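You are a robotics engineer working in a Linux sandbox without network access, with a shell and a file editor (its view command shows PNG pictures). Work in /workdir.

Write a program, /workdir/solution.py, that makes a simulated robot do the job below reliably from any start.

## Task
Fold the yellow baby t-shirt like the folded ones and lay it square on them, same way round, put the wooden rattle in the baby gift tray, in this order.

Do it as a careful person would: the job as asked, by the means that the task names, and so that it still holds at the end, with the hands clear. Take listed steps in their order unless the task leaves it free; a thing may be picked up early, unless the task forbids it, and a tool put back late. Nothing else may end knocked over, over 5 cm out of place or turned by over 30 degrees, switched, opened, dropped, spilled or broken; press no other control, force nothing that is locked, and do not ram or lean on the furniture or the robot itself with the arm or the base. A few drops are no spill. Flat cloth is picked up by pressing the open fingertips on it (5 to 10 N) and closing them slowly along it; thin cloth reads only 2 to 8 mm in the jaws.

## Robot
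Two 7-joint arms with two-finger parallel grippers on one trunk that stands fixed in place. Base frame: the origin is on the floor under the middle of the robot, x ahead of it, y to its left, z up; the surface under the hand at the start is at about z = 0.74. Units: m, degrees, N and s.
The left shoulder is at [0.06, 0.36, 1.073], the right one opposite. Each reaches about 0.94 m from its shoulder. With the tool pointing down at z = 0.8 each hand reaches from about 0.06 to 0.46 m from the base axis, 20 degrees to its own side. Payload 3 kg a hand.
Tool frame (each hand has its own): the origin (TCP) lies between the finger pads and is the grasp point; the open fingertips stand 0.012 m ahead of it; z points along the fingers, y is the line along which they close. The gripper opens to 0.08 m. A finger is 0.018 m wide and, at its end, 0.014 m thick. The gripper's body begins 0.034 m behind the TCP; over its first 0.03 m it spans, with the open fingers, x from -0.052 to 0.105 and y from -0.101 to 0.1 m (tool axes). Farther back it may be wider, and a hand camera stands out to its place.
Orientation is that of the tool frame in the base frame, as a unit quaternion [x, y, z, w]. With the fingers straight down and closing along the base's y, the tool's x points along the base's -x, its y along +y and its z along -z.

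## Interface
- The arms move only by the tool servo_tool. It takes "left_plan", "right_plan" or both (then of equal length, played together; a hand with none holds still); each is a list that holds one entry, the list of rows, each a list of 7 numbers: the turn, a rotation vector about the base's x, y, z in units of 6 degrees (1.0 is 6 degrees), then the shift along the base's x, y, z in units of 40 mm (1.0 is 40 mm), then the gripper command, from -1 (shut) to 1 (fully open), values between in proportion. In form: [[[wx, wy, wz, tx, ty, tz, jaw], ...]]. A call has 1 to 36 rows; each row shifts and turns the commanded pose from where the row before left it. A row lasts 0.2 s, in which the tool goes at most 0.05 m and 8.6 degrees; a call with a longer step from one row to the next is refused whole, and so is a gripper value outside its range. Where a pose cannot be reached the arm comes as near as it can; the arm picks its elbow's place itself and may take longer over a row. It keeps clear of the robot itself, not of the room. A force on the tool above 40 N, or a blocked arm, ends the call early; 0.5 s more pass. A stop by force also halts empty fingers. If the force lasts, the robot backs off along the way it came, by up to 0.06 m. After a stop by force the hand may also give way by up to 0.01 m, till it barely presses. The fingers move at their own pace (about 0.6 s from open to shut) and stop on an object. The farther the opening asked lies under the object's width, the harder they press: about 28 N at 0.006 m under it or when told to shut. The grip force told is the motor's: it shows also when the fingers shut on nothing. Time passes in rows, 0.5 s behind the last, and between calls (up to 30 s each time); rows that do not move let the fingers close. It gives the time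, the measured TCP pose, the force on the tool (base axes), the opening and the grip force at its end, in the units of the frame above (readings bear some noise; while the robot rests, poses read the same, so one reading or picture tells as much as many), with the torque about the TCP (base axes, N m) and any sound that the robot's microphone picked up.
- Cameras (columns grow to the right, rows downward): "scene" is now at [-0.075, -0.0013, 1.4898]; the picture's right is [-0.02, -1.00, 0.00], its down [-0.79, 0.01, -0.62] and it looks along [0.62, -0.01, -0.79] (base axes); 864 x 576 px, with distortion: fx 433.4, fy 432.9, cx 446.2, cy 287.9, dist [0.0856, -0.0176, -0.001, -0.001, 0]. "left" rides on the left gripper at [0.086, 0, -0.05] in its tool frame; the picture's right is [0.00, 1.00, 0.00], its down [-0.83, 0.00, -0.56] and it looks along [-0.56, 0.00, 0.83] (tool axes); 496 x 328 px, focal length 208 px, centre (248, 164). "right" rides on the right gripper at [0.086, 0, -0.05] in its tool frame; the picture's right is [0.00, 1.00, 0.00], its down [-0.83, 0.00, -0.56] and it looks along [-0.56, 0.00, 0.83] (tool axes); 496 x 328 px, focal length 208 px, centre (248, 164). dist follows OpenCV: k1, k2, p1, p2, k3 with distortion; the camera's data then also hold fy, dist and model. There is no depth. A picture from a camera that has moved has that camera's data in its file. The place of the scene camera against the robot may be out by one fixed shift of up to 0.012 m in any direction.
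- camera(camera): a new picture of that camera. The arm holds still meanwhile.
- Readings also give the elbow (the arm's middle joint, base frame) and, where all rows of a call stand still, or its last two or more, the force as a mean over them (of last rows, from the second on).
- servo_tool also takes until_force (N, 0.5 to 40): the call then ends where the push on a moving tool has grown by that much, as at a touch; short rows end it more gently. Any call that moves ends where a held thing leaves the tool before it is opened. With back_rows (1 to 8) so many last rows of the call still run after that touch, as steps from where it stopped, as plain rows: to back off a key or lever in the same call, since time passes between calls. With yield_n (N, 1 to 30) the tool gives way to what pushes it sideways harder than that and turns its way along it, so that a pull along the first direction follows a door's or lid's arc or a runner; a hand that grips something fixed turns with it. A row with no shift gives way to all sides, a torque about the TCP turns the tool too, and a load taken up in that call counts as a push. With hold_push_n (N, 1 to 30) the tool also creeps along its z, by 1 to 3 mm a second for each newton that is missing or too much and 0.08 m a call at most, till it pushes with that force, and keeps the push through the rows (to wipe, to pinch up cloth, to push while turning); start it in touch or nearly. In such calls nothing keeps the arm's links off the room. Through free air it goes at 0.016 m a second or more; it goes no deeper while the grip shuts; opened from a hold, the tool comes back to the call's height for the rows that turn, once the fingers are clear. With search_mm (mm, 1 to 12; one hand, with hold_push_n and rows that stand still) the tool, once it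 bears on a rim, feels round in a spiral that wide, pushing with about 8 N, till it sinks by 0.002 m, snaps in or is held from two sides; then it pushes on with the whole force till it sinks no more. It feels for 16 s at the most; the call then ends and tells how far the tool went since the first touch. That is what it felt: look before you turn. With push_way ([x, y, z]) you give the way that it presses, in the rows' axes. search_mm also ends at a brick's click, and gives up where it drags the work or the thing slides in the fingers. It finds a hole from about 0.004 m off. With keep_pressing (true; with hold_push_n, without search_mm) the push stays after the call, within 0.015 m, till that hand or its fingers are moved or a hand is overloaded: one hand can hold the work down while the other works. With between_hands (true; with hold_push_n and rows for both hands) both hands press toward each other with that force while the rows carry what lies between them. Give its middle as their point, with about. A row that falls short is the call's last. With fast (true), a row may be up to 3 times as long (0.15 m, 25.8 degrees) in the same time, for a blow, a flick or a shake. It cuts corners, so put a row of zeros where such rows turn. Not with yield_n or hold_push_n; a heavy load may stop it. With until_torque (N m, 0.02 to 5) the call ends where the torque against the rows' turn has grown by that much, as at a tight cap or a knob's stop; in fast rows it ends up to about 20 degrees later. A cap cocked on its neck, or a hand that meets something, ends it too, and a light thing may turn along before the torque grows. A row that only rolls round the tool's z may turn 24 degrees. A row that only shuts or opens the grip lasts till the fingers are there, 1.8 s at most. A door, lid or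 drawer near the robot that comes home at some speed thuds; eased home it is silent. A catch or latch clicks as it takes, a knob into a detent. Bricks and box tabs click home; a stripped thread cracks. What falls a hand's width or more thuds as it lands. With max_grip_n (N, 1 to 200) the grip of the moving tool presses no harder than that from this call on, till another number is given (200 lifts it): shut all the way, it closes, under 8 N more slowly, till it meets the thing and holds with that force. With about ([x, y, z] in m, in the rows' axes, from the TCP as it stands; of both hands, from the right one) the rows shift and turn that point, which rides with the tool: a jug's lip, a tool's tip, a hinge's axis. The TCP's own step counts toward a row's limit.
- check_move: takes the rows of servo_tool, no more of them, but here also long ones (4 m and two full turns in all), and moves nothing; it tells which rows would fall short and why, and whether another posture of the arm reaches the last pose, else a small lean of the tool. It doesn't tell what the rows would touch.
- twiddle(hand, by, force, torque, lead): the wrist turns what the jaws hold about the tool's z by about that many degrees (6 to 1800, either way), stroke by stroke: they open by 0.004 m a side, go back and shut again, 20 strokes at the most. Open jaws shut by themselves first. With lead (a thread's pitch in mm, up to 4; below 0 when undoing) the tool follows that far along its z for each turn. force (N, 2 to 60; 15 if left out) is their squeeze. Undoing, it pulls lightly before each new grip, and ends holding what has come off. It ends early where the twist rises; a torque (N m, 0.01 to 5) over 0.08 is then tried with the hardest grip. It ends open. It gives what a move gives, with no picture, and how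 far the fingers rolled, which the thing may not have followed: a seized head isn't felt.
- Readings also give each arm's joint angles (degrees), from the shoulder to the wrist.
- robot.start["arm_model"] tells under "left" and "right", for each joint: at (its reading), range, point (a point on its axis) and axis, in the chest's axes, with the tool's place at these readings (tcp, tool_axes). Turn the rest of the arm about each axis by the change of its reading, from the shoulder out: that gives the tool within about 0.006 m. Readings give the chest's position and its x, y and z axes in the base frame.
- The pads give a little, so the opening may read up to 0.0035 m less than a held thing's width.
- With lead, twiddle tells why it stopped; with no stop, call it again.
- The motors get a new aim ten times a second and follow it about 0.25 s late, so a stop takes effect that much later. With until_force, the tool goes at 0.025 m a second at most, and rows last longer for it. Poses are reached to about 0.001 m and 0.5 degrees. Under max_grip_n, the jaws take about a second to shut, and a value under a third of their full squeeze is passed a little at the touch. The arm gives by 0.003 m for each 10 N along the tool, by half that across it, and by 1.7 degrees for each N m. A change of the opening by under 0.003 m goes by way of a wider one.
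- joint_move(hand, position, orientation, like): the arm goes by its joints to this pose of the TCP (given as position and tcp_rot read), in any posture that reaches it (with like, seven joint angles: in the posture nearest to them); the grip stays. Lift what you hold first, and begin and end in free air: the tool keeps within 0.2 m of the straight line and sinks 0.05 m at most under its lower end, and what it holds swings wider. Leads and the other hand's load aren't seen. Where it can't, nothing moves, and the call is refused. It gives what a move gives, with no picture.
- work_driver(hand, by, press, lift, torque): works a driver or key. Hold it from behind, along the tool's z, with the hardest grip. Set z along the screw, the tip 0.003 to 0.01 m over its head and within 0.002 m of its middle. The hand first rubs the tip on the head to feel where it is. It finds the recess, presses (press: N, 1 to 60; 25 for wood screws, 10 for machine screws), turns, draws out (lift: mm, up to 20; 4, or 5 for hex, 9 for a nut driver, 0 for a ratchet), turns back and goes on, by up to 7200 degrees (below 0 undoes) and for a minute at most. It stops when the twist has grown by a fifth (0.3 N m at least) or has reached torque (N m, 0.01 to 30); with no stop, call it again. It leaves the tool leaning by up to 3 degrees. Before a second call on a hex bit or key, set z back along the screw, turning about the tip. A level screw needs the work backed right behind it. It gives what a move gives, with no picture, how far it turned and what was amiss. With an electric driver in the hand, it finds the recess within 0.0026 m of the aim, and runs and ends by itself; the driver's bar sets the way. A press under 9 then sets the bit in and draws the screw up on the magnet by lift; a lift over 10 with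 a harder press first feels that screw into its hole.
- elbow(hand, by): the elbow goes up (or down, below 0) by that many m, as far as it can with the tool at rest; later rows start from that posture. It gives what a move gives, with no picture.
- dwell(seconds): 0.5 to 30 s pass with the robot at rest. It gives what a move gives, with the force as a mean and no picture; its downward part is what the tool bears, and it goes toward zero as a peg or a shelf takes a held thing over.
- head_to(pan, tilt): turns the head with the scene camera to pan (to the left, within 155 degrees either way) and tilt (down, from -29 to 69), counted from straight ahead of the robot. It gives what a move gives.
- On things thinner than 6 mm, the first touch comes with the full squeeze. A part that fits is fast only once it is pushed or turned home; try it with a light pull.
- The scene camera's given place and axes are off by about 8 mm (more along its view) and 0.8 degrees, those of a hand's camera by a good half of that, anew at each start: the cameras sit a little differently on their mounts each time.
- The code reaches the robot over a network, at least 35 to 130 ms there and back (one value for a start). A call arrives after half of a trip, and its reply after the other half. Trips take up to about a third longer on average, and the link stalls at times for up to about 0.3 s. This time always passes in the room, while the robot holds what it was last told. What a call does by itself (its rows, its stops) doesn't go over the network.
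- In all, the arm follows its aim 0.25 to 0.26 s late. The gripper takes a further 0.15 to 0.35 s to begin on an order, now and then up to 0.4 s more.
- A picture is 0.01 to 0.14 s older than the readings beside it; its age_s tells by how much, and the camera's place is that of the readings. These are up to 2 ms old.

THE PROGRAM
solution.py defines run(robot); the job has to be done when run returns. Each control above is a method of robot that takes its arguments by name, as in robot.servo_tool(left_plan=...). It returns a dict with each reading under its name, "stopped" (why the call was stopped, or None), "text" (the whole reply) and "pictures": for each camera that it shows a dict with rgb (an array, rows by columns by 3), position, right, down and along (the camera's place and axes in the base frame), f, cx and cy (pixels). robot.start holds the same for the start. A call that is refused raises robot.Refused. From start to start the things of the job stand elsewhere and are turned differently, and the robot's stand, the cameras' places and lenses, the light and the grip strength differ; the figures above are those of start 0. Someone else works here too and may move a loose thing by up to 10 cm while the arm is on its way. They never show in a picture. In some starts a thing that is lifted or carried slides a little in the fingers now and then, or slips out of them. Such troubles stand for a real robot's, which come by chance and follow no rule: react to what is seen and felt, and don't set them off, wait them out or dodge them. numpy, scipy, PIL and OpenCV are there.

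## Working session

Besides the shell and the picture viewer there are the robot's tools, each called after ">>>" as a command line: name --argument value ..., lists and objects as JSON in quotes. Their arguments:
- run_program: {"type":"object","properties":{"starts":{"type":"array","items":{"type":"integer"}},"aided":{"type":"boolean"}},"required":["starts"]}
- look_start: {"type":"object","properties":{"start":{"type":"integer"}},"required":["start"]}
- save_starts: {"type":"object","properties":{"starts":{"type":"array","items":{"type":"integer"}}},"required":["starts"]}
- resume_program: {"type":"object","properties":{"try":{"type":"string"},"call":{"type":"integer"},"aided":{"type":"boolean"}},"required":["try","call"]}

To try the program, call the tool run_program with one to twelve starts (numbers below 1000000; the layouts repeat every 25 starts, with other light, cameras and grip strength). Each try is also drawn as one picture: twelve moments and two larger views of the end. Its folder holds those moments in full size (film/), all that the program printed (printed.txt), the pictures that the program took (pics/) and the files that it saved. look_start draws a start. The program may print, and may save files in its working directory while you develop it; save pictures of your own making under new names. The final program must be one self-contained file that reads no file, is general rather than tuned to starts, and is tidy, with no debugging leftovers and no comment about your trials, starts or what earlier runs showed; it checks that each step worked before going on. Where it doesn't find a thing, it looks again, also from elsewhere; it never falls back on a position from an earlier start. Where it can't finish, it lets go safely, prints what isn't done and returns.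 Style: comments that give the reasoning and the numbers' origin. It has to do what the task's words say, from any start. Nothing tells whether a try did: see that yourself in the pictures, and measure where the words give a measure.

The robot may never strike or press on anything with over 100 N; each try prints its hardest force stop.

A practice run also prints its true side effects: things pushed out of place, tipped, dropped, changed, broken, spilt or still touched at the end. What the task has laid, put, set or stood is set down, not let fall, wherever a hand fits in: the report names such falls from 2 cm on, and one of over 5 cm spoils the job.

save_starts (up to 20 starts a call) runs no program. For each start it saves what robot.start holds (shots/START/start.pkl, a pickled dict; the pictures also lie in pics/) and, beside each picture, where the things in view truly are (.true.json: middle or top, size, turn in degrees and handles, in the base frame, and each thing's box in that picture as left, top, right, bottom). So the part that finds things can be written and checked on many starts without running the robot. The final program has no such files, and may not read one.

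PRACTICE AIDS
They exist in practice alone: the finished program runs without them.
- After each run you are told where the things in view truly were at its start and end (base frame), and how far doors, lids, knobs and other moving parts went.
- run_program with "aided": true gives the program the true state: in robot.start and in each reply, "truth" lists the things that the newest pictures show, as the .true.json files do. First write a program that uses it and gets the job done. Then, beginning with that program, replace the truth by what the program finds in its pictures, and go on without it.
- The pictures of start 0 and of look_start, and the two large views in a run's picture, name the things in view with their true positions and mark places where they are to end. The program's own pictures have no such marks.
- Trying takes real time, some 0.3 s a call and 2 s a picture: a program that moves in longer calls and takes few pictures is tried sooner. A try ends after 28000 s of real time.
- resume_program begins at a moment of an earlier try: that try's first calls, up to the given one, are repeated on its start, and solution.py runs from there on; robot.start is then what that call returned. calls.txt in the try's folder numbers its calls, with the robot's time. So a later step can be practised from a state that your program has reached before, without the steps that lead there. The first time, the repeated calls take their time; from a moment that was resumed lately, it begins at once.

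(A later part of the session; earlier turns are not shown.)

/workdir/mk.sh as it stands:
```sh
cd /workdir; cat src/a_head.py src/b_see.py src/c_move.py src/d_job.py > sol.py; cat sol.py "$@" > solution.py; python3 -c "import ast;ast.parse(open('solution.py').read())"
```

```bash
cd /workdir && cat src/c_move.py src/z_dev.py
```

```text
# -------------------------------------------------------------------------------- moving

# What is left out stays as it is. step is the way a row (0.2 s) goes at most, rows their least number.
Goal = namedtuple("Goal", "position rotation opening step rows", defaults=(None, None, None, 0.04, 1))


class Arms:
    """Moves the hands along legs, each a dict of Goals by hand, and keeps the latest readings."""

    def __init__(self, robot):
        self.robot, self.reading = robot, robot.start
        self.opening = dict.fromkeys(HANDS, OPEN)

    def call(self, control, **arguments):
        try:
            reply = getattr(self.robot, control)(**arguments)
        except self.robot.Refused as refusal:
            raise Trouble(f"{control} was refused: {refusal}") from None
        if "left_position" in reply:
            self.reading = reply
        return reply

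    def position(self, hand):
        return np.array(self.reading[hand + "_position"])

    def rotation(self, hand):
        return Rotation.from_quat(self.reading[hand + "_tcp_rot"])

    def width(self, hand):
        return self.reading[hand + "_grip_width"]

    def holds(self, hand):
        """Empty jaws read 0, and a single layer of cloth over 0.001."""
        return self.opening[hand] == SHUT and self.width(hand) > 0.0008

    def move(self, *legs, **options):
        """Goes through the legs; tells whether an asked-for touch has ended the move."""
        hands = [hand for hand in HANDS if any(hand in leg for leg in legs)]
        now = {hand: Goal(self.position(hand), self.rotation(hand), self.opening[hand]) for hand in hands}
        rows = {hand: [] for hand in hands}
        for leg in legs:
            changes, count = {}, 1
            for hand in hands:
                last, asked = now[hand], leg.get(hand, Goal())
                goal = Goal(*(old if new is None else new for old, new in zip(last, asked)))
                if asked.position is not None:
                    goal = goal._replace(rotation=lean_to_reach(hand, goal.position, goal.rotation))
                turn = (goal.rotation * last.rotation.inv()).as_rotvec(degrees=True)
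                shift = goal.position - last.position
                count = max(count, goal.rows, np.linalg.norm(shift) / goal.step, np.linalg.norm(turn) / 7.5)
                now[hand], changes[hand] = goal, np.append(turn / 6, shift / 0.04)
            count = int(np.ceil(count))
            for hand in hands:
                rows[hand] += [(changes[hand] / count).tolist() + [2 * now[hand].opening / OPEN - 1]] * count
        for first in range(0, len(rows[hands[0]]), MAX_ROWS):
            held = [hand for hand in hands if self.holds(hand)]
            plans = {hand: rows[hand][first:first + MAX_ROWS] for hand in hands}
            reply = self.call("servo_tool", **{hand + "_plan": [plans[hand]] for hand in hands}, **options)
            for hand in hands:
                self.opening[hand] = (plans[hand][-1][6] + 1) * OPEN / 2
            if any(self.opening[hand] == SHUT and not self.holds(hand) for hand in held):
                raise Trouble("a hand has lost its hold")
            if reply["stopped"] and "as was asked" in reply["stopped"]:
                return True
            if reply["stopped"]:
                raise Trouble(reply["stopped"])
        if "hold_push_n" not in options:
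            for hand in hands:
                if np.linalg.norm(self.position(hand) - now[hand].position) > 0.02:
                    raise Trouble(f"the {hand} hand has not got to its goal")
        return False

    def lift(self, hands, height):
        """Straight up, for those that are lower."""
        leg = {hand: Goal(self.level(hand, height)) for hand in hands if self.position(hand)[2] < TABLE + height - 0.02}
        if leg:
            self.move(leg)

    def level(self, hand, height):
        """The point straight over or under the TCP."""
        return np.append(self.position(hand)[:2], TABLE + height)

    def swing_elbow(self, hand, outward=0):
        """Gives the upper arm's roll that angle and leaves the tool where it is. For free air."""
        model, now = self.robot.start["arm_model"][hand], self.reading[hand + "_joint angles"]

        def tool(angles):
            points = model["tcp"] + 0.2 * np.eye(4, 3)
            for point, axis, turn in reversed(list(zip(model["point"], model["axis"], np.subtract(angles, model["at"])))):
                points = Rotation.from_rotvec(np.multiply(axis, turn), degrees=True).apply(points - point) + point
            return points.ravel()

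        aim, upright = tool(now), [0, 0, 0, 125, 0, 55, np.clip(now[6], -150, 60)]
        posture = least_squares(lambda angles: np.append(tool(angles) - aim, 0.001 * (angles[2] - outward)),
                                upright, bounds=np.transpose(model["range"])).x
        self.call("joint_move", hand=hand, position=self.position(hand).tolist(),
                  orientation=self.rotation(hand).as_quat().tolist(), like=posture.tolist())

    def straighten(self, hand):
        """The elbow drifts round from move to move, which costs reach; this brings it back on top."""
        angles = self.reading[hand + "_joint angles"]
        if abs(angles[2]) > 45 or abs(angles[4]) > 70:
            with suppress(Trouble):
                self.swing_elbow(hand)

    def park(self, *hands):
        """Takes empty hands up and out to the side, out of the cameras' and each other's way."""
        away = [hand for hand in hands or HANDS if np.linalg.norm(self.position(hand) - PARKED[hand]) > 0.02]
        if away:
            self.lift(away, 0.16)
            # They turn only once they are some way apart.
            self.move({hand: Goal((self.position(hand) * 2 + PARKED[hand]) / 3) for hand in away},
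                      {hand: Goal(PARKED[hand], pointing(), OPEN) for hand in away})
        for hand in away:
            self.straighten(hand)

    def let_go(self):
        """Sets down what is still held, opens the hands and takes them away, each as far as it goes."""
        held = [hand for hand in HANDS if self.holds(hand)]
        if held:
            with suppress(Trouble):
                self.move({hand: Goal(self.level(hand, 0.02), step=0.005) for hand in held}, until_force=3)
        with suppress(Trouble):
            self.move({hand: Goal(opening=np.clip(self.width(hand) + 0.014, 0.03, OPEN), rows=3) for hand in HANDS})
        for hand in HANDS:
            try:
                self.park(hand)
            except Trouble:     # where rows get stuck, another posture may get away
                with suppress(Trouble):
                    self.call("joint_move", hand=hand, position=PARKED[hand].tolist(), orientation=pointing().as_quat().tolist())




# ======== development wrapper
import pickle, time, traceback, functools
np.set_printoptions(precision=3, suppress=True, linewidth=200)
_LOG = open('log.txt', 'w'); _PICS = []; _STK = []
def log(*a): print(*a, file=_LOG); _LOG.flush()
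Frame.__repr__ = lambda s: 'F(%.3f,%.3f,%.1f)' % (*s.origin, s.angle)
_call = Arms.call; _N = [0]
def call(s, control, **k):
    r = _call(s, control, **k); _N[0] += 1
    for l in r['text'].split('\n'):
        if not l.startswith(('left_', 'right_', 'time', 'chest', 'head pan', 'taken', 'left joints', 'right joints', 'stops so far', 'stopped in')) and 'as was asked' not in l: log('  TXT', _N[0], l[:300])
    if control == 'camera':
        _PICS.append(dict(n=_N[0], cam=k['camera'], tag='/'.join(_STK), data=r['pictures'][k['camera']], truth=r.get('truth'), mount=_J[0].mounts[k['camera']]))
        for t in r.get('truth') or []:
            if 'own_corners' in t and k['camera'] != 'scene' and _J[0].bench and not {'open_up', 'see_stack', 'rattle', 'pinch'} & set(_STK):
                f = _J[0].stack if t['centre'][2] > 0.78 else _J[0].bench
                log('  true', _N[0], *['(%d,%d,%d)' % (*np.round(1000 * f.local(p)), round(1000 * (p[2] - TABLE))) for p in t['own_corners'] + [t['neck']]], 'top', round(t['top_z'] - TABLE, 3), t['lies_open'])
    elif 'left_position' in r:
        log('   .', _N[0], 't', r['time'], '/'.join(_STK[-2:]), *[f"| {h[0]} {np.array(r[h+'_position'])} F{r[h+'_wrist_force']} w{r[h+'_grip_width']} g{r[h+'_grasp_force']} q{np.round(r[h+'_joint angles']).astype(int).tolist()}" for h in HANDS if h + '_plan' in k])
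    return r
Arms.call = call; _J = []
_init = Job.__init__
def init(s, robot): _init(s, robot); _J.append(s)
Job.__init__ = init
_tinit = Trouble.__init__
def tinit(s, *a): Exception.__init__(s, *a); log('TROUBLE', _N[0], '/'.join(_STK), *a)
Trouble.__init__ = tinit
def traced(name, f):
    def g(s, *a, **k):
        _STK.append(name)
        if name not in ('pinch', 'see_shirt', 'lies_open', 'see_stack'): log('>', _N[0], name, *[x for x in a if isinstance(x, (Frame, str))])
        try:
            r = f(s, *a, **k)
            if name == 'survey': log('  bench', s.bench, s.spread_bench, 'stack', s.stack, 'tray', s.tray)
            if name == 'short_sleeves': log('  open', r, getattr(s, 'cover', ''))
            return r
        finally:
            _STK.pop()
            if name == 'pinch': log('  pinched', _N[0], *[(h[0], s.arms.position(h).round(4).tolist()[2], s.arms.width(h), s.arms.reading[h + '_grasp_force']) for h in a[1]], 'moved?', round(1e4 * getattr(a[0], 'score', -1)))
    return g
for _n in 'survey pinch spread turn_over short_sleeves brush_out see_shirt see_stack fold_side turn_in fold_up carry rattle shake_out twist open_up'.split():
    if hasattr(Job, _n): setattr(Job, _n, traced(_n, getattr(Job, _n)))
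_fs = find_sleeve
def find_sleeve(c, f, side):
    r = _fs(c, f, side)
    if not r[1]: log('  sleeve short', _N[0], side, '/'.join(_STK))
    return r
_run = run
def run(robot):
    t0 = time.time()
    try: _run(robot)
    except Exception: log(*traceback.format_exc().strip().split('\n')[-4:])
    finally:
        log('END', _N[0], 'real', round(time.time() - t0))
        for p in _PICS: p['data'] = dict(p['data'], rgb=cv2.imencode('.png', np.asarray(p['data']['rgb']))[1])
        pickle.dump(dict(pics=_PICS, job={k: (v.origin, v.angle) if isinstance(v, Frame) else v for k, v in vars(_J[0]).items() if k in ('mounts', 'stack', 'tray', 'bench')}), open('pics.pkl', 'wb'))

_POS = {0: [0.5839, 0.2941, 1.0589, 0.5642, -0.2495, 0.9918, 0.4334, 0.4462, 0.2879], 1: [0.5522, 0.3072, 1.0206, 0.4974, -0.185, 1.0432, 0.384, 0.4462, 0.2879], 2: [0.4542, 0.4466, 1.0268, 0.6174, -0.0373, 1.0915, 0.3736, 0.4462, 0.2879], 3: [0.6252, 0.1977, 1.0019, 0.4644, -0.2481, 1.0612, 0.3731, 0.4462, 0.2879], 4: [0.5452, 0.2665, 0.9951, 0.5938, -0.2263, 1.0321, 0.4081, 0.4462, 0.2879], 5: [0.642, 0.2162, 1.0693, 0.539, -0.3383, 1.0701, 0.386, 0.4462, 0.2879], 6: [0.4783, 0.2045, 1.0335, 0.5759, -0.2809, 1.0718, 0.3839, 0.4462, 0.2879], 7: [0.6768, 0.1352, 1.0234, 0.5362, -0.3189, 1.093, 0.4386, 0.4462, 0.2879], 8: [0.5947, 0.3636, 1.0995, 0.6197, -0.1673, 1.0293, 0.3472, 0.4462, 0.2879], 9: [0.521, 0.2241, 1.0041, 0.4395, -0.2712, 1.01, 0.3931, 0.4462, 0.2879], 10: [0.6185, 0.2141, 1.0745, 0.5384, -0.2311, 1.078, 0.3242, 0.4462, 0.2879], 11: [0.6274, 0.2452, 0.9924, 0.5558, -0.3664, 1.0692, 0.3107, 0.4462, 0.2879], 12: [0.4707, 0.2654, 1.0227, 0.6238, -0.2906, 1.0101, 0.4086, 0.4462, 0.2879], 13: [0.557, 0.2825, 1.0813, 0.5416, -0.1903, 1.089, 0.416, 0.4462, 0.2879], 14: [0.59, 0.1693, 1.0405, 0.5239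, -0.2635, 1.0433, 0.3864, 0.4462, 0.2879], 25: [0.5777, 0.3156, 1.0313, 0.5026, -0.2149, 1.0341, 0.4063, 0.4462, 0.2879], 26: [0.6359, 0.2856, 1.0627, 0.575, -0.2626, 1.0658, 0.3299, 0.4462, 0.2879], 27: [0.5678, 0.4037, 1.028, 0.4837, -0.0393, 1.0189, 0.3199, 0.4462, 0.2879], 28: [0.5893, 0.2264, 1.0386, 0.5132, -0.2337, 1.0776, 0.355, 0.4462, 0.2879], 29: [0.4861, 0.2392, 1.0784, 0.5242, -0.2191, 1.0897, 0.357, 0.4462, 0.2879], 30: [0.4725, 0.2076, 1.0875, 0.5404, -0.2694, 1.0088, 0.3733, 0.4462, 0.2879], 31: [0.5764, 0.1824, 1.0399, 0.579, -0.2671, 1.0784, 0.414, 0.4462, 0.2879], 32: [0.6748, 0.1476, 1.0387, 0.4785, -0.3723, 1.0045, 0.3537, 0.4462, 0.2879], 33: [0.5262, 0.3629, 1.0248, 0.5363, -0.183, 1.0858, 0.3723, 0.4462, 0.2879], 34: [0.6341, 0.2895, 1.0547, 0.5166, -0.2272, 1.0102, 0.4382, 0.4462, 0.2879], 35: [0.5162, 0.1829, 1.0541, 0.4952, -0.2728, 1.0735, 0.4025, 0.4462, 0.2879], 36: [0.5368, 0.1149, 1.0709, 0.4577, -0.2362, 1.07, 0.3761, 0.4462, 0.2879], 37: [0.5079, 0.2991, 1.037, 0.6352, -0.1885, 1.0641, 0.3075, 0.4462, 0.2879], 38: [0.5963, 0.2512, 0.9932, 0.5865, -0.243, 1.0209, 0.3443, 0.4462, 0.2879], 39: [0.5357, 0.2663, 1.0002, 0.6269, -0.2392, 1.0241, 0.4356, 0.4462, 0.2879]}
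def which_start(robot):
    c = robot.start['pictures']['scene']
    p = np.concatenate([robot.start['left_position'], robot.start['right_position'], [c['f'] / 1000, c['cx'] / 1000, c['cy'] / 1000]])
    return min(_POS, key=lambda n: np.abs(p - _POS[n]).sum())
```

```bash
cd /workdir && head -c 29000 src/d_job.py
```

```text
# ------------------------------------------------------------------------------- the job

class Job:
    def __init__(self, robot):
        self.arms = Arms(robot)
        self.mounts = {camera: np.zeros(6) for camera in HANDS + ("scene",)}
        self.stack = self.tray = self.bench = self.spread_bench = None

    # ---- Looking.

    def picture(self, camera):
        return Picture(self.arms.call("camera", camera=camera)["pictures"][camera], self.mounts[camera])

    def overview(self, height):
        """The whole table from the scene camera, with the hands out of the way."""
        self.arms.park()
        return Map(self.picture("scene"), height, (0.56, 0.0), (0.44, 0.7), 0.002)

    @staticmethod
    def camera_over(place, height, rotation):
        return Goal(np.append(place[:2], TABLE + height) - rotation.apply(CAMERA_AT), rotation, OPEN)

    def from_above(self, hand, place, height, ahead=0.0):
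        """A hand's view from 0.4 m over a place, which takes in the whole shirt. The camera
        looks straight down where the arm's reach allows, else forward from nearer by."""
        self.arms.park(OTHER[hand])
        for slant in range(0, 41, 5):
            spot = np.add(place, (ahead - 0.4 * np.tan(np.radians(slant / 2)), 0))
            goal = self.camera_over(spot, 0.4, pointing(0, slant - CAMERA_TILT))
            if overreach(hand, goal.position, goal.rotation) < 0:
                break
        self.arms.lift([hand], 0.12)
        self.arms.move({hand: goal}, {hand: Goal()})    # the row at rest outlasts the picture's age
        picture = self.picture(hand)
        self.arms.straighten(hand)
        return Map(picture, height, place, 0.3)

    def search(self, find, height):
        """Applies find to the overview and, as long as it fails, to the hands' views all over the table."""
        with suppress(Trouble):
            return find(self.overview(height))
        for place in [(x, y) for y in (0.05, 0.35, -0.25) for x in (0.45, 0.72)]:
            with suppress(Trouble):
                return find(self.from_above(nearest_hand(place), place, height))
        return find(self.overview(height))

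    def see_cloth(self, place=None, height=0.008):
        """The shirt, seen from straight over its middle; place is where it is expected."""
        for _ in range(4):
            if place is None:
                place = self.search(Cloth, height).middle
            plan = self.from_above("right", place, height, 0.035)   # from there the fingers hide none of it
            expected, place = place, None
            with suppress(Trouble):
                cloth = Cloth(plan)
                place = cloth.middle
                if np.linalg.norm(place - expected) < 0.05:
                    return cloth
        raise Trouble("the yellow shirt cannot be seen whole")

    def see_shirt(self, frame, shape):
        """The shirt and the frame in which it comes nearest to the shape."""
        cloth = self.see_cloth(frame.world([shape[:, 0].max() / 2, 0]), 0.015 if shape is PACKET else 0.008)
        return cloth, cloth.fit(shape, frame)

    def see_stack(self):
        rough = self.search(find_stack, STACK_HEIGHT)
        plan = self.from_above("left", rough.origin, STACK_HEIGHT - 0.005)      # its edges are rounded
        self.stack = find_stack(plan)
        self.tray = find_tray(Map(plan.picture, TRAY_HEIGHT, self.stack.origin, 0.3), self.stack)

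    def survey(self):
        """Calibrates the cameras, and finds the tray and the room to work in."""
        pictures = {hand: [] for hand in HANDS}
        self.arms.lift(HANDS, 0.25)
        for yaw, slant in ((0, 0), (60, 0), (-60, 0), (0, 30)):
            self.arms.move({hand: self.camera_over((0.45, 0.28 * SIDE[hand]), 0.4, pointing(yaw, slant - CAMERA_TILT))
                            for hand in HANDS}, {"left": Goal()})
            for hand in HANDS:
                pictures[hand].append(self.picture(hand).data)
        self.mounts = {hand: fit_mount(pictures[hand]) for hand in HANDS} | {"scene": np.zeros(6)}
        self.arms.call("head_to", pan=-3, tilt=52)      # towards the middle of the table
        self.see_stack()
        with suppress(Trouble):
            # Turn the scene camera's view so that it shows the stack where the hand's camera does.
            plan = self.overview(STACK_HEIGHT)
            seen, true = (unit(frame.at(0, 0, STACK_HEIGHT) - plan.picture.position) for frame in (find_stack(plan), self.stack))
            self.mounts["scene"][:3] = np.cross(seen, true) @ plan.picture.axes
        plan = self.overview(0)
        self.bench, self.spread_bench = choose_bench(plan, Cloth(plan), self.tray)

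    def over_tray(self, points, margin):
        return np.all(np.abs(self.tray.local(points)) < (TRAY_LENGTH / 2 + margin, TRAY_WIDTH / 2 + margin), axis=-1)

    # ---- Holding cloth.

    def pinch(self, cloth, spots, height=0.023, opening=0.04):
        """Pinches the cloth at a (frame, rotation) for each hand; the frame's u points into the cloth.
        Bare table stops the TCP 0.012 over it, so the way down from height is gone by force."""
        def over(level, step=0.04):
            # Tilted a little, the outer finger stands on the table and the cloth cannot slide under it.
            return {hand: Goal(spot.at(0, 0, level), tilted(rotation, spot.axes[0], 3), opening, step)
                    for hand, (spot, rotation) in spots.items()}

        if len(spots) == 1:
            self.arms.park("left")
        else:
            # The hands turn while they are still well apart. Each forearm bulges 0.135 inward at the
            # wrist, so for work close together the elbows go out, which turns the bulges to the back.
            self.arms.move({hand: goal._replace(position=goal.position + (-0.03, 0.12 * SIDE[hand], 0))
                            for hand, goal in over(height + 0.16).items()})
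            if np.linalg.norm(spots["left"][0].origin - spots["right"][0].origin) < 0.155:
                self.arms.swing_elbow("left", 35)
                self.arms.swing_elbow("right", 20)
        self.arms.move(over(height + 0.1))
        if not cloth.still_lies(self.picture("right"), spots["right"][0].origin):
            raise Trouble("the shirt has been moved")
        for _ in range(3):
            self.arms.move(over(height + 0.03), over(height + 0.012, 0.015))
            self.arms.move(over(height, 0.015))
            # A hard squeeze makes thin cloth cling to the pads; a gentle one stalls on thick folds.
            still = {hand: Goal(rows=2) for hand in spots}
            self.arms.move(still, {hand: Goal(opening=SHUT) for hand in spots}, still, hold_push_n=8, max_grip_n=7)
            if any(self.arms.width(hand) > 0.007 for hand in spots):
                self.arms.move(still, still, max_grip_n=14)
            # A hand that has missed takes a deeper bite.
            spots = {hand: (spot.shifted(0.005), rotation) for hand, (spot, rotation) in spots.items()
                     if not self.arms.holds(hand)}
            if not spots:
                return
            opening += 0.004
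            self.arms.lift(spots, height + 0.03)
        raise Trouble("the fingers have not caught the cloth")

    @staticmethod
    def pair(frame, half, u, height, tilt=0.0, step=0.025):
        """Both hands side by side, closing along u and tilted towards it. Back to back, with their
        cameras outward and leaning apart, they come near enough to each other for the folded shirt."""
        way = 1 if abs(wrap(frame.angle)) < 90 else -1
        apart = np.degrees(np.arcsin((0.136 - half) / WRIST_BACK))      # the wrists need 0.272 between them
        # Where there is room, the arm that reaches across leans more; at 25 degrees a camera meets the table.
        across = np.clip(40 * frame.origin[1], -5, 5) * (apart < 15)
        return {hand: Goal(frame.at(u, way * side * half, height),
                           tilted(pointing(wrap(frame.angle, 0, 180) - 90 * side, np.clip(apart - side * across, 0, 22)),
                                  frame.axes[0], tilt), step=step) for hand, side in SIDE.items()}

    def sweep(self, frame, half, *stations, step=0.025):
        """Takes the pair of hands through stations of (u, height) or (u, height, tilt)."""
        self.arms.move(*(self.pair(frame, half, *station, step=step) for station in stations))

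    def release(self, opening):
        self.arms.move({hand: Goal(opening=opening, rows=2) for hand in HANDS})

    def pinch_end(self, cloth, frame, u, height=0.023, opening=0.04):
        """Pinches both corners of the end that lies about at u, with the outer fingers 0.007 beyond
        it. Gives the frame of that end and half the distance between the hands."""
        inside = frame.shifted(u - 0.025)
        left, right = (cloth.edge(inside.shifted(0, 0, turn)) for turn in (90, -90))
        # The grippers' bodies reach 0.052 towards each other.
        inside, half = inside.shifted(-0.01, (left - right) / 2), max((left + right) / 2 - 0.014, 0.058)
        goals = self.pair(inside, half, 0, 0)
        lanes = {hand: Frame(goal.position, frame.angle) for hand, goal in goals.items()}
        ends = {hand: cloth.edge(Frame(0.85 * lane.origin + 0.15 * inside.origin, frame.angle), 0.012)
                for hand, lane in lanes.items()}
        end = np.mean(list(ends.values()))
        # As nearly abreast as the bites allow, since bringing them abreast later skews the cloth.
        self.pinch(cloth, {hand: (lane.shifted(np.clip(end, ends[hand] - 0.003, ends[hand] + 0.003) + 0.007 - opening / 2, 0, 180),
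                                  goals[hand].rotation) for hand, lane in lanes.items()}, height, opening)
        return inside.shifted(end), half

    # ---- Laying the shirt out.

    def shake_out(self, cloth):
        """Lifts the shirt by one corner, shakes it and draws it out across the bench."""
        tips = [(bend + 300 * np.linalg.norm(tip.origin - cloth.points.mean(0)), tip)
                for _, tip, bend in sharp_corners(cloth) if can_pinch("right", tip.origin)]
        if not tips:
            raise Trouble("the shirt lies out of reach")
        spot = max(tips, key=lambda tip: tip[0])[1].shifted(0.012)
        height = 0.035 + STACK_HEIGHT * self.over_tray(spot.origin, 0.04)
        self.pinch(cloth, {"right": (spot, pointing(wrap(spot.angle + 90, 30, 180)))}, height, 0.034)

        def over(v, height, step=0.04):
            return {"right": Goal(self.bench.at(0.17, v, height), pointing(self.bench.angle), step=step)}

        # It hangs 0.42 long at most.
        self.arms.move({"right": Goal(spot.at(0.05, 0, 0.4), step=0.03)}, over(0.05, 0.5))
        self.arms.move(*[over(0.05, 0.45, 0.05), over(0.05, 0.5, 0.05)] * 4)
        self.arms.move(over(0.17, 0.4), over(0.12, 0.3), over(-0.16, 0.06), over(-0.19, 0.03, 0.02))
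        self.arms.move({"right": Goal(opening=0.04, rows=2)}, over(-0.19, 0.16))

    def spread(self, cloth, corners):
        """Takes the heap by two corners, stretches it and draws it out on the table. Gives the
        places where the corners have been laid."""
        spots, bench = {}, self.spread_bench
        for hand, corner in corners.items():
            corner = Frame(corner.origin, corner.angle)
            inward = np.sign(corner.local(cloth.points.mean(0)))
            # An open finger reaches 0.034 from the TCP, and has to miss the tray's rim.
            for _ in range(15):
                if self.over_tray(corner.world([0, -0.034 * inward[1]]), 0.008):
                    corner = corner.shifted(0, 0.002 * inward[1])
            spots[hand] = corner.shifted(0, 0, 90 * inward[1]), pointing(corner.angle, 8 * inward[0])
        self.pinch(cloth, spots)
        middle = (spots["left"][0].origin + spots["right"][0].origin) / 2
        half = np.linalg.norm(spots["left"][0].origin - middle)
        wider = max(min(0.11 / half, 1.15), 0.95)       # no two corners are nearer than 0.22 along the cloth

        def raised(left, right, step):
            return {hand: Goal(np.append(middle + wider * (spots[hand][0].origin - middle), TABLE + height),
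                               pointing(corners[hand].angle), step=step) for hand, height in zip(HANDS, (left, right))}

        # Each corner is turned to open towards the other hand, so that the cloth is not wrung.
        yaws = {hand: np.clip(corner.angle + wrap(bench.angle - 90 * SIDE[hand] - corner.inward), -75, 75)
                for hand, corner in corners.items()}

        def abreast(u, half, height, step=0.03):
            return {hand: Goal(bench.at(u, SIDE[hand] * half, height), pointing(yaws[hand], 0, -5 * SIDE[hand]), step=step)
                    for hand in HANDS}

        def span():
            return np.linalg.norm(self.arms.position("left") - self.arms.position("right")) / 2 - 0.008

        # Lifted slack and lopsided, whatever lies across the line between the hands slides off it.
        self.arms.move(raised(0.08, 0.11, 0.02))
        taut = self.arms.move(raised(0.23, 0.39, 0.03), **({} if FIRST[0] else dict(until_force=4)))
        FIRST[0] = False
        self.arms.move(abreast(0.14, span() if taut else max(span(), 0.125), 0.36))
        self.arms.move(abreast(0.14, 0.21, 0.36, 0.005), until_force=3, max_grip_n=15)
        half = span()
        self.arms.move(abreast(0.03, half, 0.29), abreast(0.07, half, 0.24), abreast(0.27, half, 0.06),
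                       abreast(0.3, half, 0.03, 0.02))
        self.arms.move({hand: Goal(opening=0.04, rows=2) for hand in HANDS}, abreast(0.3, half, 0.16))
        return {hand: bench.world([0.3, SIDE[hand] * half]) for hand in HANDS}

    def open_up(self, cloth, last):
        """One move towards bringing the hem to light. last is what spread gave the time before."""
        if self.over_tray(cloth.points, 0).mean() < 0.2:
            # Only what is yellow from both sides lies low; high folds shift with the view.
            plans = [self.from_above("right", cloth.middle, 0.006, ahead) for ahead in (0.04, -0.08)]
            low = Cloth(plans[0], plans[0].largest(plans[0].yellow() & plans[1].yellow()))
            for corners in far_corners(low):
                # The same two corners again would only give the same result.
                if not last or any(np.linalg.norm(corners[hand].origin - last[hand]) > 0.09 for hand in HANDS):
                    return self.spread(low, corners)
        return self.shake_out(cloth)

    def twist(self, cloth, turn):
        """Turns the flat shirt on the table under the open fingertips, which grip it better than the table does."""
        start, end = cloth.points.mean(0), self.bench.world([0.2, 0])
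        first = 45 - turn / 2       # the right wrist rolls as far either way from a yaw of 45
        self.arms.move({"right": Goal(np.append(start, TABLE + 0.12), pointing(first), OPEN)},
                       {"right": Goal(np.append(start, TABLE + 0.035), step=0.025)})
        self.arms.move({"right": Goal(rows=2)}, {"right": Goal(np.append(end, TABLE + 0.035), pointing(45), step=0.01)},
                       {"right": Goal(rotation=pointing(first + turn))}, hold_push_n=6)
        self.arms.lift(["right"], 0.14)

    def turn_over(self, cloth, frame):
        """Hangs the shirt up by its hem's corners and draws it onto the bench, collar first. It
        comes to lie on its other side if the hem lay towards the robot."""
        hem, half = self.pinch_end(cloth, frame, SHIRT_LENGTH)
        self.sweep(hem, half, (-0.026, 0.06))
        half += 0.002
        self.sweep(self.bench, half, (0.2, 0.24), (0.15, 0.365), (0.0, 0.365), step=0.035)
        self.sweep(self.bench, half, (-0.03, 0.33), (0.02, 0.27), (0.25, 0.06), (0.312, 0.024), step=0.03)
        self.release(0.02)
        self.sweep(self.bench, half, (0.355, 0.021), step=0.012)       # this unrolls the pinched edge
        self.sweep(self.bench, half, (0.34, 0.16), step=0.04)
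        return self.see_shirt(self.bench, OPEN_SHAPE)

    def brush_out(self, sleeve):
        """Pushes a sleeve open that lies folded on top. The fingertips pass just over the body's two
        layers, and rise at the cuff so as not to drag the shirt along."""
        hand = nearest_hand(sleeve.origin)
        self.arms.park(OTHER[hand])
        self.arms.move({hand: Goal(sleeve.at(-0.11, 0, 0.12), pointing(wrap(sleeve.angle, 0, 180)), 0.012)})
        self.arms.move({hand: Goal(sleeve.at(-0.11, 0, 0.03))})
        self.arms.move(*({hand: Goal(sleeve.at(u, 0, height), step=0.012)}
                         for u, height in ((-0.105, 0.021), (-0.05, 0.019), (-0.015, 0.027), (0.015, 0.027))),
                       {hand: Goal(sleeve.at(0.015, 0, 0.12))})

    def lay_out(self):
        """Brings the shirt, however it lies, to lie open and face down on the bench."""
        cloth, last = self.see_cloth(), None
        for _ in range(14):
            frame = find_hem(cloth)
            if frame is None:
                last = self.open_up(cloth, last)
                cloth = self.see_cloth(self.spread_bench.world([0.2, 0]))
                continue
            # Face up, the hem has to lie towards the robot, face down away from it. While a fold may
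            # hide the print, either will do.
            face_up = cloth.flower() is not None
            sure = face_up or cloth.matches(OPEN_SHAPE, frame)
            turn = wrap(self.bench.angle + 180 * face_up - frame.angle, 0, 360 if sure else 180)
            hem = sorted(frame.world([(SHIRT_LENGTH, 0.11), (SHIRT_LENGTH, -0.11)]), key=lambda corner: -corner[1])
            if abs(turn) > 35 or not all(map(can_pinch, HANDS, hem)):
                self.twist(cloth, turn)
                cloth = self.see_cloth(self.bench.world([0.2, 0]))
                continue
            cloth, frame = self.turn_over(cloth, frame)
            if cloth.flower() is None and cloth.matches(OPEN_SHAPE, frame):
                for side in SIDE.values():
                    sleeve, is_open = find_sleeve(cloth, frame, side)
                    if not is_open:
                        self.brush_out(sleeve)
                        cloth, frame = self.see_shirt(frame, OPEN_SHAPE)
                if cloth.matches(OPEN_SHAPE, frame):
                    return cloth, frame
        raise Trouble("the shirt does not come to lie open")

    # ---- Folding.

    def turn_in(self, cloth, frame, side, spot, held, slant, top, low):
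        """Pinches the edge at a spot and carries it, over the height top, to its mirror image in the side's
        fold line. held is where the cloth leaves the fingers and slant the edge's, both in the open shirt."""
        # The left side comes second and has to climb over the right one's sleeve, which takes 0.01.
        mirror = side * (2 * FOLD_AT + (0.004 if side < 0 else -0.006))
        start, end = frame.local(spot.origin), np.array([held[0], mirror - held[1]])
        first, last = wrap(spot.angle + 90, frame.angle, 180), frame.angle + side * slant
        self.pinch(cloth, {"right": (spot, pointing(first))})

        def way(share, height, step=0.02):
            return {"right": Goal(frame.at(*(start + share * (end - start)), height),
                                  pointing(first + share * (last - first), 0, 8 * side * share), step=step)}

        self.arms.move(way(0.06, 0.04), way(0.28, top - 0.003), way(0.55, top), way(0.9, low + 0.022), way(1, low + 0.014))
        # Sliding off unrolls the pinched edge; fingers that pressed meanwhile would drag the whole shirt.
        touched = self.arms.move(way(1, low, 0.004), until_force=1.2)
        height = self.arms.position("right")[2] - TABLE + (0.006 if touched else 0.002)
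        beyond = end - (0, side * 0.03)
        self.arms.move({"right": Goal(frame.at(*end, height), opening=self.arms.width("right") + 0.01, rows=3)},
                       {"right": Goal(frame.at(*beyond, height + 0.002), step=0.012)}, {"right": Goal(frame.at(*beyond, 0.14))})

    def fold_side(self, side, cloth, frame):
        """Turns a side in by its cuff, and then its hem's corner if that has not come along."""
        shape = ONE_SIDE_IN if side < 0 else STRIP
        sleeve = find_sleeve(cloth, frame, side)[0].shifted(-0.06)
        spot = sleeve.shifted(cloth.edge(sleeve) - 0.013, 0, 180)
        # Laid 0.008 nearer to the collar, the sleeve keeps the side seam taut.
        self.turn_in(cloth, frame, side, spot, frame.local(spot.world([0.018, 0])) - (0.008, 0),
                     -heading(np.subtract(SLEEVE_HEEL, SLEEVE_TIP)), 0.07, 0.026 if side < 0 else 0.031)
        cloth, frame = self.see_shirt(frame, shape)
        for _ in range(2):
            tips = [tip for _, tip, bend in sharp_corners(cloth)
                    if bend > 40 and np.all(frame.local(tip.origin) * (1, side) > (0.2, FOLD_AT + 0.018))]
            if not tips or cloth.covers(frame.world(box(0.05, 0.14, side * 0.1, side * 0.14))) > 0.3:
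                break       # nothing sticks out, or the sleeve itself still does
            tip = max(tips, key=lambda tip: side * frame.local(tip.origin)[1])
            self.turn_in(cloth, frame, side, tip.shifted(0.017), (SHIRT_LENGTH - 0.028, side * (SHIRT_HALF_WIDTH - 0.02)),
                         45, 0.055, 0.024)
            cloth, frame = self.see_shirt(frame, shape)
        return cloth, frame

    def fold_up(self, cloth, frame):
        """Brings the hem to the collar, high enough to pass over the sleeves."""
        hem, half = self.pinch_end(cloth, frame, SHIRT_LENGTH)
        self.sweep(hem, half, (-0.03, 0.05))
        half += 0.002
        self.sweep(frame, half, (0.25, 0.105), (0.16, 0.11, -4), (0.06, 0.065, -8), (0.032, 0.04, -8))
        self.release(0.02)
        self.sweep(frame, half, (0.005, 0.042, -8), step=0.012)
        self.sweep(frame, 0.07, (0.007, 0.08, -8), (0.06, 0.16), step=0.04)
        return self.see_shirt(frame, PACKET)

    def carry(self, cloth, frame, level=0.0):
        """Lifts the packet by its fold, which holds all its layers, and draws it over the stack's far
        edge, which keeps them straight. The collar comes to lie at that end, and the front on top."""
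        if not level:
            self.see_stack()
        fold, half = self.pinch_end(cloth, frame, PACKET_LENGTH, level + 0.027, 0.035)
        self.sweep(fold, half, (-0.025, level + 0.06))
        self.sweep(fold, half, (-0.11, level + 0.18), (-0.11, 0.27))
        self.sweep(self.stack, half, (0.115, 0.27), (0.115, 0.18))
        self.sweep(self.stack, half, (0.05, 0.165, TILT), (0.0, 0.143, TILT))
        self.sweep(self.stack, half, (-0.04, 0.108, TILT), (-0.06, 0.087, TILT), (-0.066, 0.074, TILT), step=0.015)
        self.release(0.03)
        self.sweep(self.stack, half, (-0.084, 0.086, TILT), (-0.084, 0.16), step=0.015)
        cloth = Cloth(self.from_above("left", self.stack.origin, STACK_HEIGHT + 0.013))
        return cloth, cloth.fit(STACKED, self.stack)

    def checked(self, step, before, after, cloth, frame):
        """Does a step that takes the shirt from one shape to the next, again if it still has the first."""
        for _ in range(3):
            try:
                result = step(cloth, frame)
                if result[0].matches(after, result[1]):
                    return result
            except Trouble:
                self.arms.let_go()
            cloth, frame = self.see_shirt(frame, before)
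            if not cloth.matches(before, frame):
                break
        raise Trouble("the shirt has come out of shape")

    def shirt(self):
        cloth, frame = self.lay_out()
        shapes = OPEN_SHAPE, ONE_SIDE_IN, STRIP, PACKET, STACKED
        steps = partial(self.fold_side, -1), partial(self.fold_side, 1), self.fold_up, self.carry
        for step, before, after in zip(steps, shapes, shapes[1:]):
            cloth, frame = self.checked(step, before, after, cloth, frame)

        def lies_square(shift, turn):
            return np.linalg.norm(frame.origin - self.stack.origin) < shift and abs(wrap(frame.angle - self.stack.angle)) < turn

        # At 0.015 or 9 degrees a corner overhangs by less than a finger's width.
        for _ in range(2):
            if cloth.matches(STACKED, frame) and not lies_square(0.015, 9):
                cloth, frame = self.carry(cloth, frame.shifted(PACKET_LENGTH / 2, 0, 180), STACK_HEIGHT)
        uncovered = cloth.plan.morph(cloth.plan.green() & ~cloth.mask, cv2.MORPH_OPEN, 0.04)
        flower = cloth.flower()
        if not (cloth.matches(STACKED, frame) and lies_square(0.02, 12)) or uncovered.any():
            raise Trouble("the shirt does not lie square on the folded ones")
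        if flower is None or frame.local(flower)[0] > 0:
            raise Trouble("the shirt does not lie the same way round as the folded ones")

    # ---- The rattle.

    def pick_rattle(self, rattle):
        """Takes the rattle by its handle, next to the ball, where its weight is. Gives the hand, its
        yaw and the frame of the grip. It looks twice on the way down, as the rattle may roll or be moved."""
        hand = nearest_hand(rattle.origin)
        self.arms.park(OTHER[hand])
        yaw = -45 * SIDE[hand]      # the middle of the wrist's range
        for height in (0.16, 0.08):
            yaw = wrap(rattle.angle, yaw, 180)
            self.arms.move({hand: Goal(rattle.at(GRIP_AT, 0, height), pointing(yaw), OPEN)}, {hand: Goal()})
            rattle = find_rattle(Map(self.picture(hand), BALL_RADIUS, rattle.origin, 0.2))
        grip, yaw = rattle.shifted(GRIP_AT), wrap(rattle.angle, yaw, 180)
        if np.linalg.norm(grip.origin - self.arms.position(hand)[:2]) > 0.02:
            raise Trouble("the rattle has been moved")
        self.arms.move({hand: Goal(grip.at(0, 0, 0.045), pointing(yaw), 0.04, 0.02)})
        self.arms.move({hand: Goal(grip.at(0, 0, 0.021), pointing(yaw), step=0.005)}, until_force=4)
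        self.arms.move({hand: Goal(opening=SHUT)}, {hand: Goal(rows=2)}, max_grip_n=200)
        if not HANDLE_RADIUS < self.arms.width(hand) < 3 * HANDLE_RADIUS:
            raise Trouble("the fingers have not caught the rattle's handle")
        return hand, yaw, grip

    def rattle(self):
        hand, yaw, grip = self.pick_rattle(self.search(find_rattle, BALL_RADIUS))
        # It goes across the tray's free end, where the opening fingers just miss the rim.
        turn = wrap(self.tray.angle + 90, -90 * SIDE[hand], 180) - yaw
        free = -np.sign(self.tray.local(self.stack.origin)[0])
        spot = self.tray.world([free * (TRAY_LENGTH / 2 - 0.045), 0])

        def over(place, height, turned, step=0.03):
            return {hand: Goal(np.append(place, TABLE + height), pointing(yaw + turned * turn), step=step)}

        # Carried low, and round the stack rather than over it, it does no harm if it slips.
        (u, v), last = self.stack.local([grip.origin, spot])
        side = np.sign(v if abs(u) < 0.15 else self.stack.local(self.bench.origin)[1])
        self.arms.move(over(grip.origin, 0.07, 0), over(self.stack.world([u, side * 0.2]), 0.07, 0.3),
                       over(self.stack.world([last[0], side * 0.2]), 0.07, 1), over(spot, 0.07, 1))
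        self.arms.move(over(spot, TRAY_FLOOR + 0.016, 1, 0.004), until_force=3)
        self.arms.move({hand: Goal(opening=self.arms.width(hand) + 0.014, rows=3)}, over(spot, 0.16, 1, 0.02))
        rattle = find_rattle(self.from_above("left", self.tray.origin, TRAY_FLOOR + BALL_RADIUS))
        if not self.over_tray(rattle.world([(-BALL_RADIUS, 0), (HANDLE_END, 0)]), 0).all():
            raise Trouble("the rattle does not lie in the tray")
        self.arms.park()


def run(robot):
    job = Job(robot)
    both = "the shirt is not folded and stacked, and the rattle is not in the tray"
    for step, undone in ((job.survey, both), (job.shirt, both), (job.rattle, "the rattle is not in the tray")):
        for _ in range(TRIES):
            try:
                step()
                break
            except Trouble as trouble:
                reason = trouble
                job.arms.let_go()
        else:
            print(f"Not done: {undone} ({reason}).")
            return
```

```bash
cd /workdir && tail -c +29001 src/d_job.py
```

```text
(no output)
```

```bash
cd /workdir && bash mk.sh src/z_dev.py x.py && tail -12 solution.py && cat sm.py && cat lg.sh && ls
```

```text
def which_start(robot):
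    c = robot.start['pictures']['scene']
    p = np.concatenate([robot.start['left_position'], robot.start['right_position'], [c['f'] / 1000, c['cx'] / 1000, c['cy'] / 1000]])
    return min(_POS, key=lambda n: np.abs(p - _POS[n]).sum())

_run0 = _run
FIRST = [True]; TRIES = 1
def _run(robot):
    global TILT
    n = which_start(robot)
    TILT = 0
    _run0(robot)
# compact summary of a run's logs
from rep import dirs
import sys,re,os
os.system('date')
for d in dirs(sys.argv[1] if len(sys.argv)>1 else '-'):
    L=open(d+'/log.txt').read().split('\n')
    print('==',d[5:],*[l for l in L if l.startswith(('VARIANT','END'))],open(d+'/printed.txt').read().strip()[:200])
    print('  pinch',*['%s:%s'%(l.split()[1],'/'.join('%.0f'%(float(w)*1e4) for w in re.findall(r"'[lr]', [\d.]+, ([-\d.e]+)",l))) for l in L if 'pinched' in l])
    s=[l.split()[2]+':'+l.split()[3] for l in L if 'sleeve short' in l]
    if s: print('  short',*sorted(set(s)))
    for l in L:
        if l.startswith(('TROUBLE','NOTE')) or 'Error' in l or 'TXT' in l: print('  ',l[:200])
    T=[l for l in L if l.startswith('  true')]
    for l in T[-int(sys.argv[2]) if len(sys.argv)>2 else -3:]: print(l)
cd /workdir; date; r=${1:-$(ls runs | tail -1 | cut -c1-3)}; for d in $(ls -dv runs/${r}*); do echo "== $d: $(cat $d/printed.txt | head -5)"; grep -v '^   \.' $d/log.txt | grep -Ev "${EX:-survey|spread|^ +[~^]|File|self\.|^> }" | cut -c1-${CUT:-220}; done
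_res.py
both.sh
cl.py
ed.py
exp.py
fk.py
fk2.py
ids.py
ik.py
last.sh
lg.sh
lib0.py
lint.py
m2.py
m3.py
mk.sh
mont.py
old
p.py
pics
raw.py
rep.py
res.py
runs
see.py
shots
sim.py
sim2.py
sim3.py
sim4.py
sm.py
sol.py
solution.py
src
start0
t10.py
t11.py
t12.py
t13.py
t6.py
t9.py
top.py
v
viz.py
x.py
```

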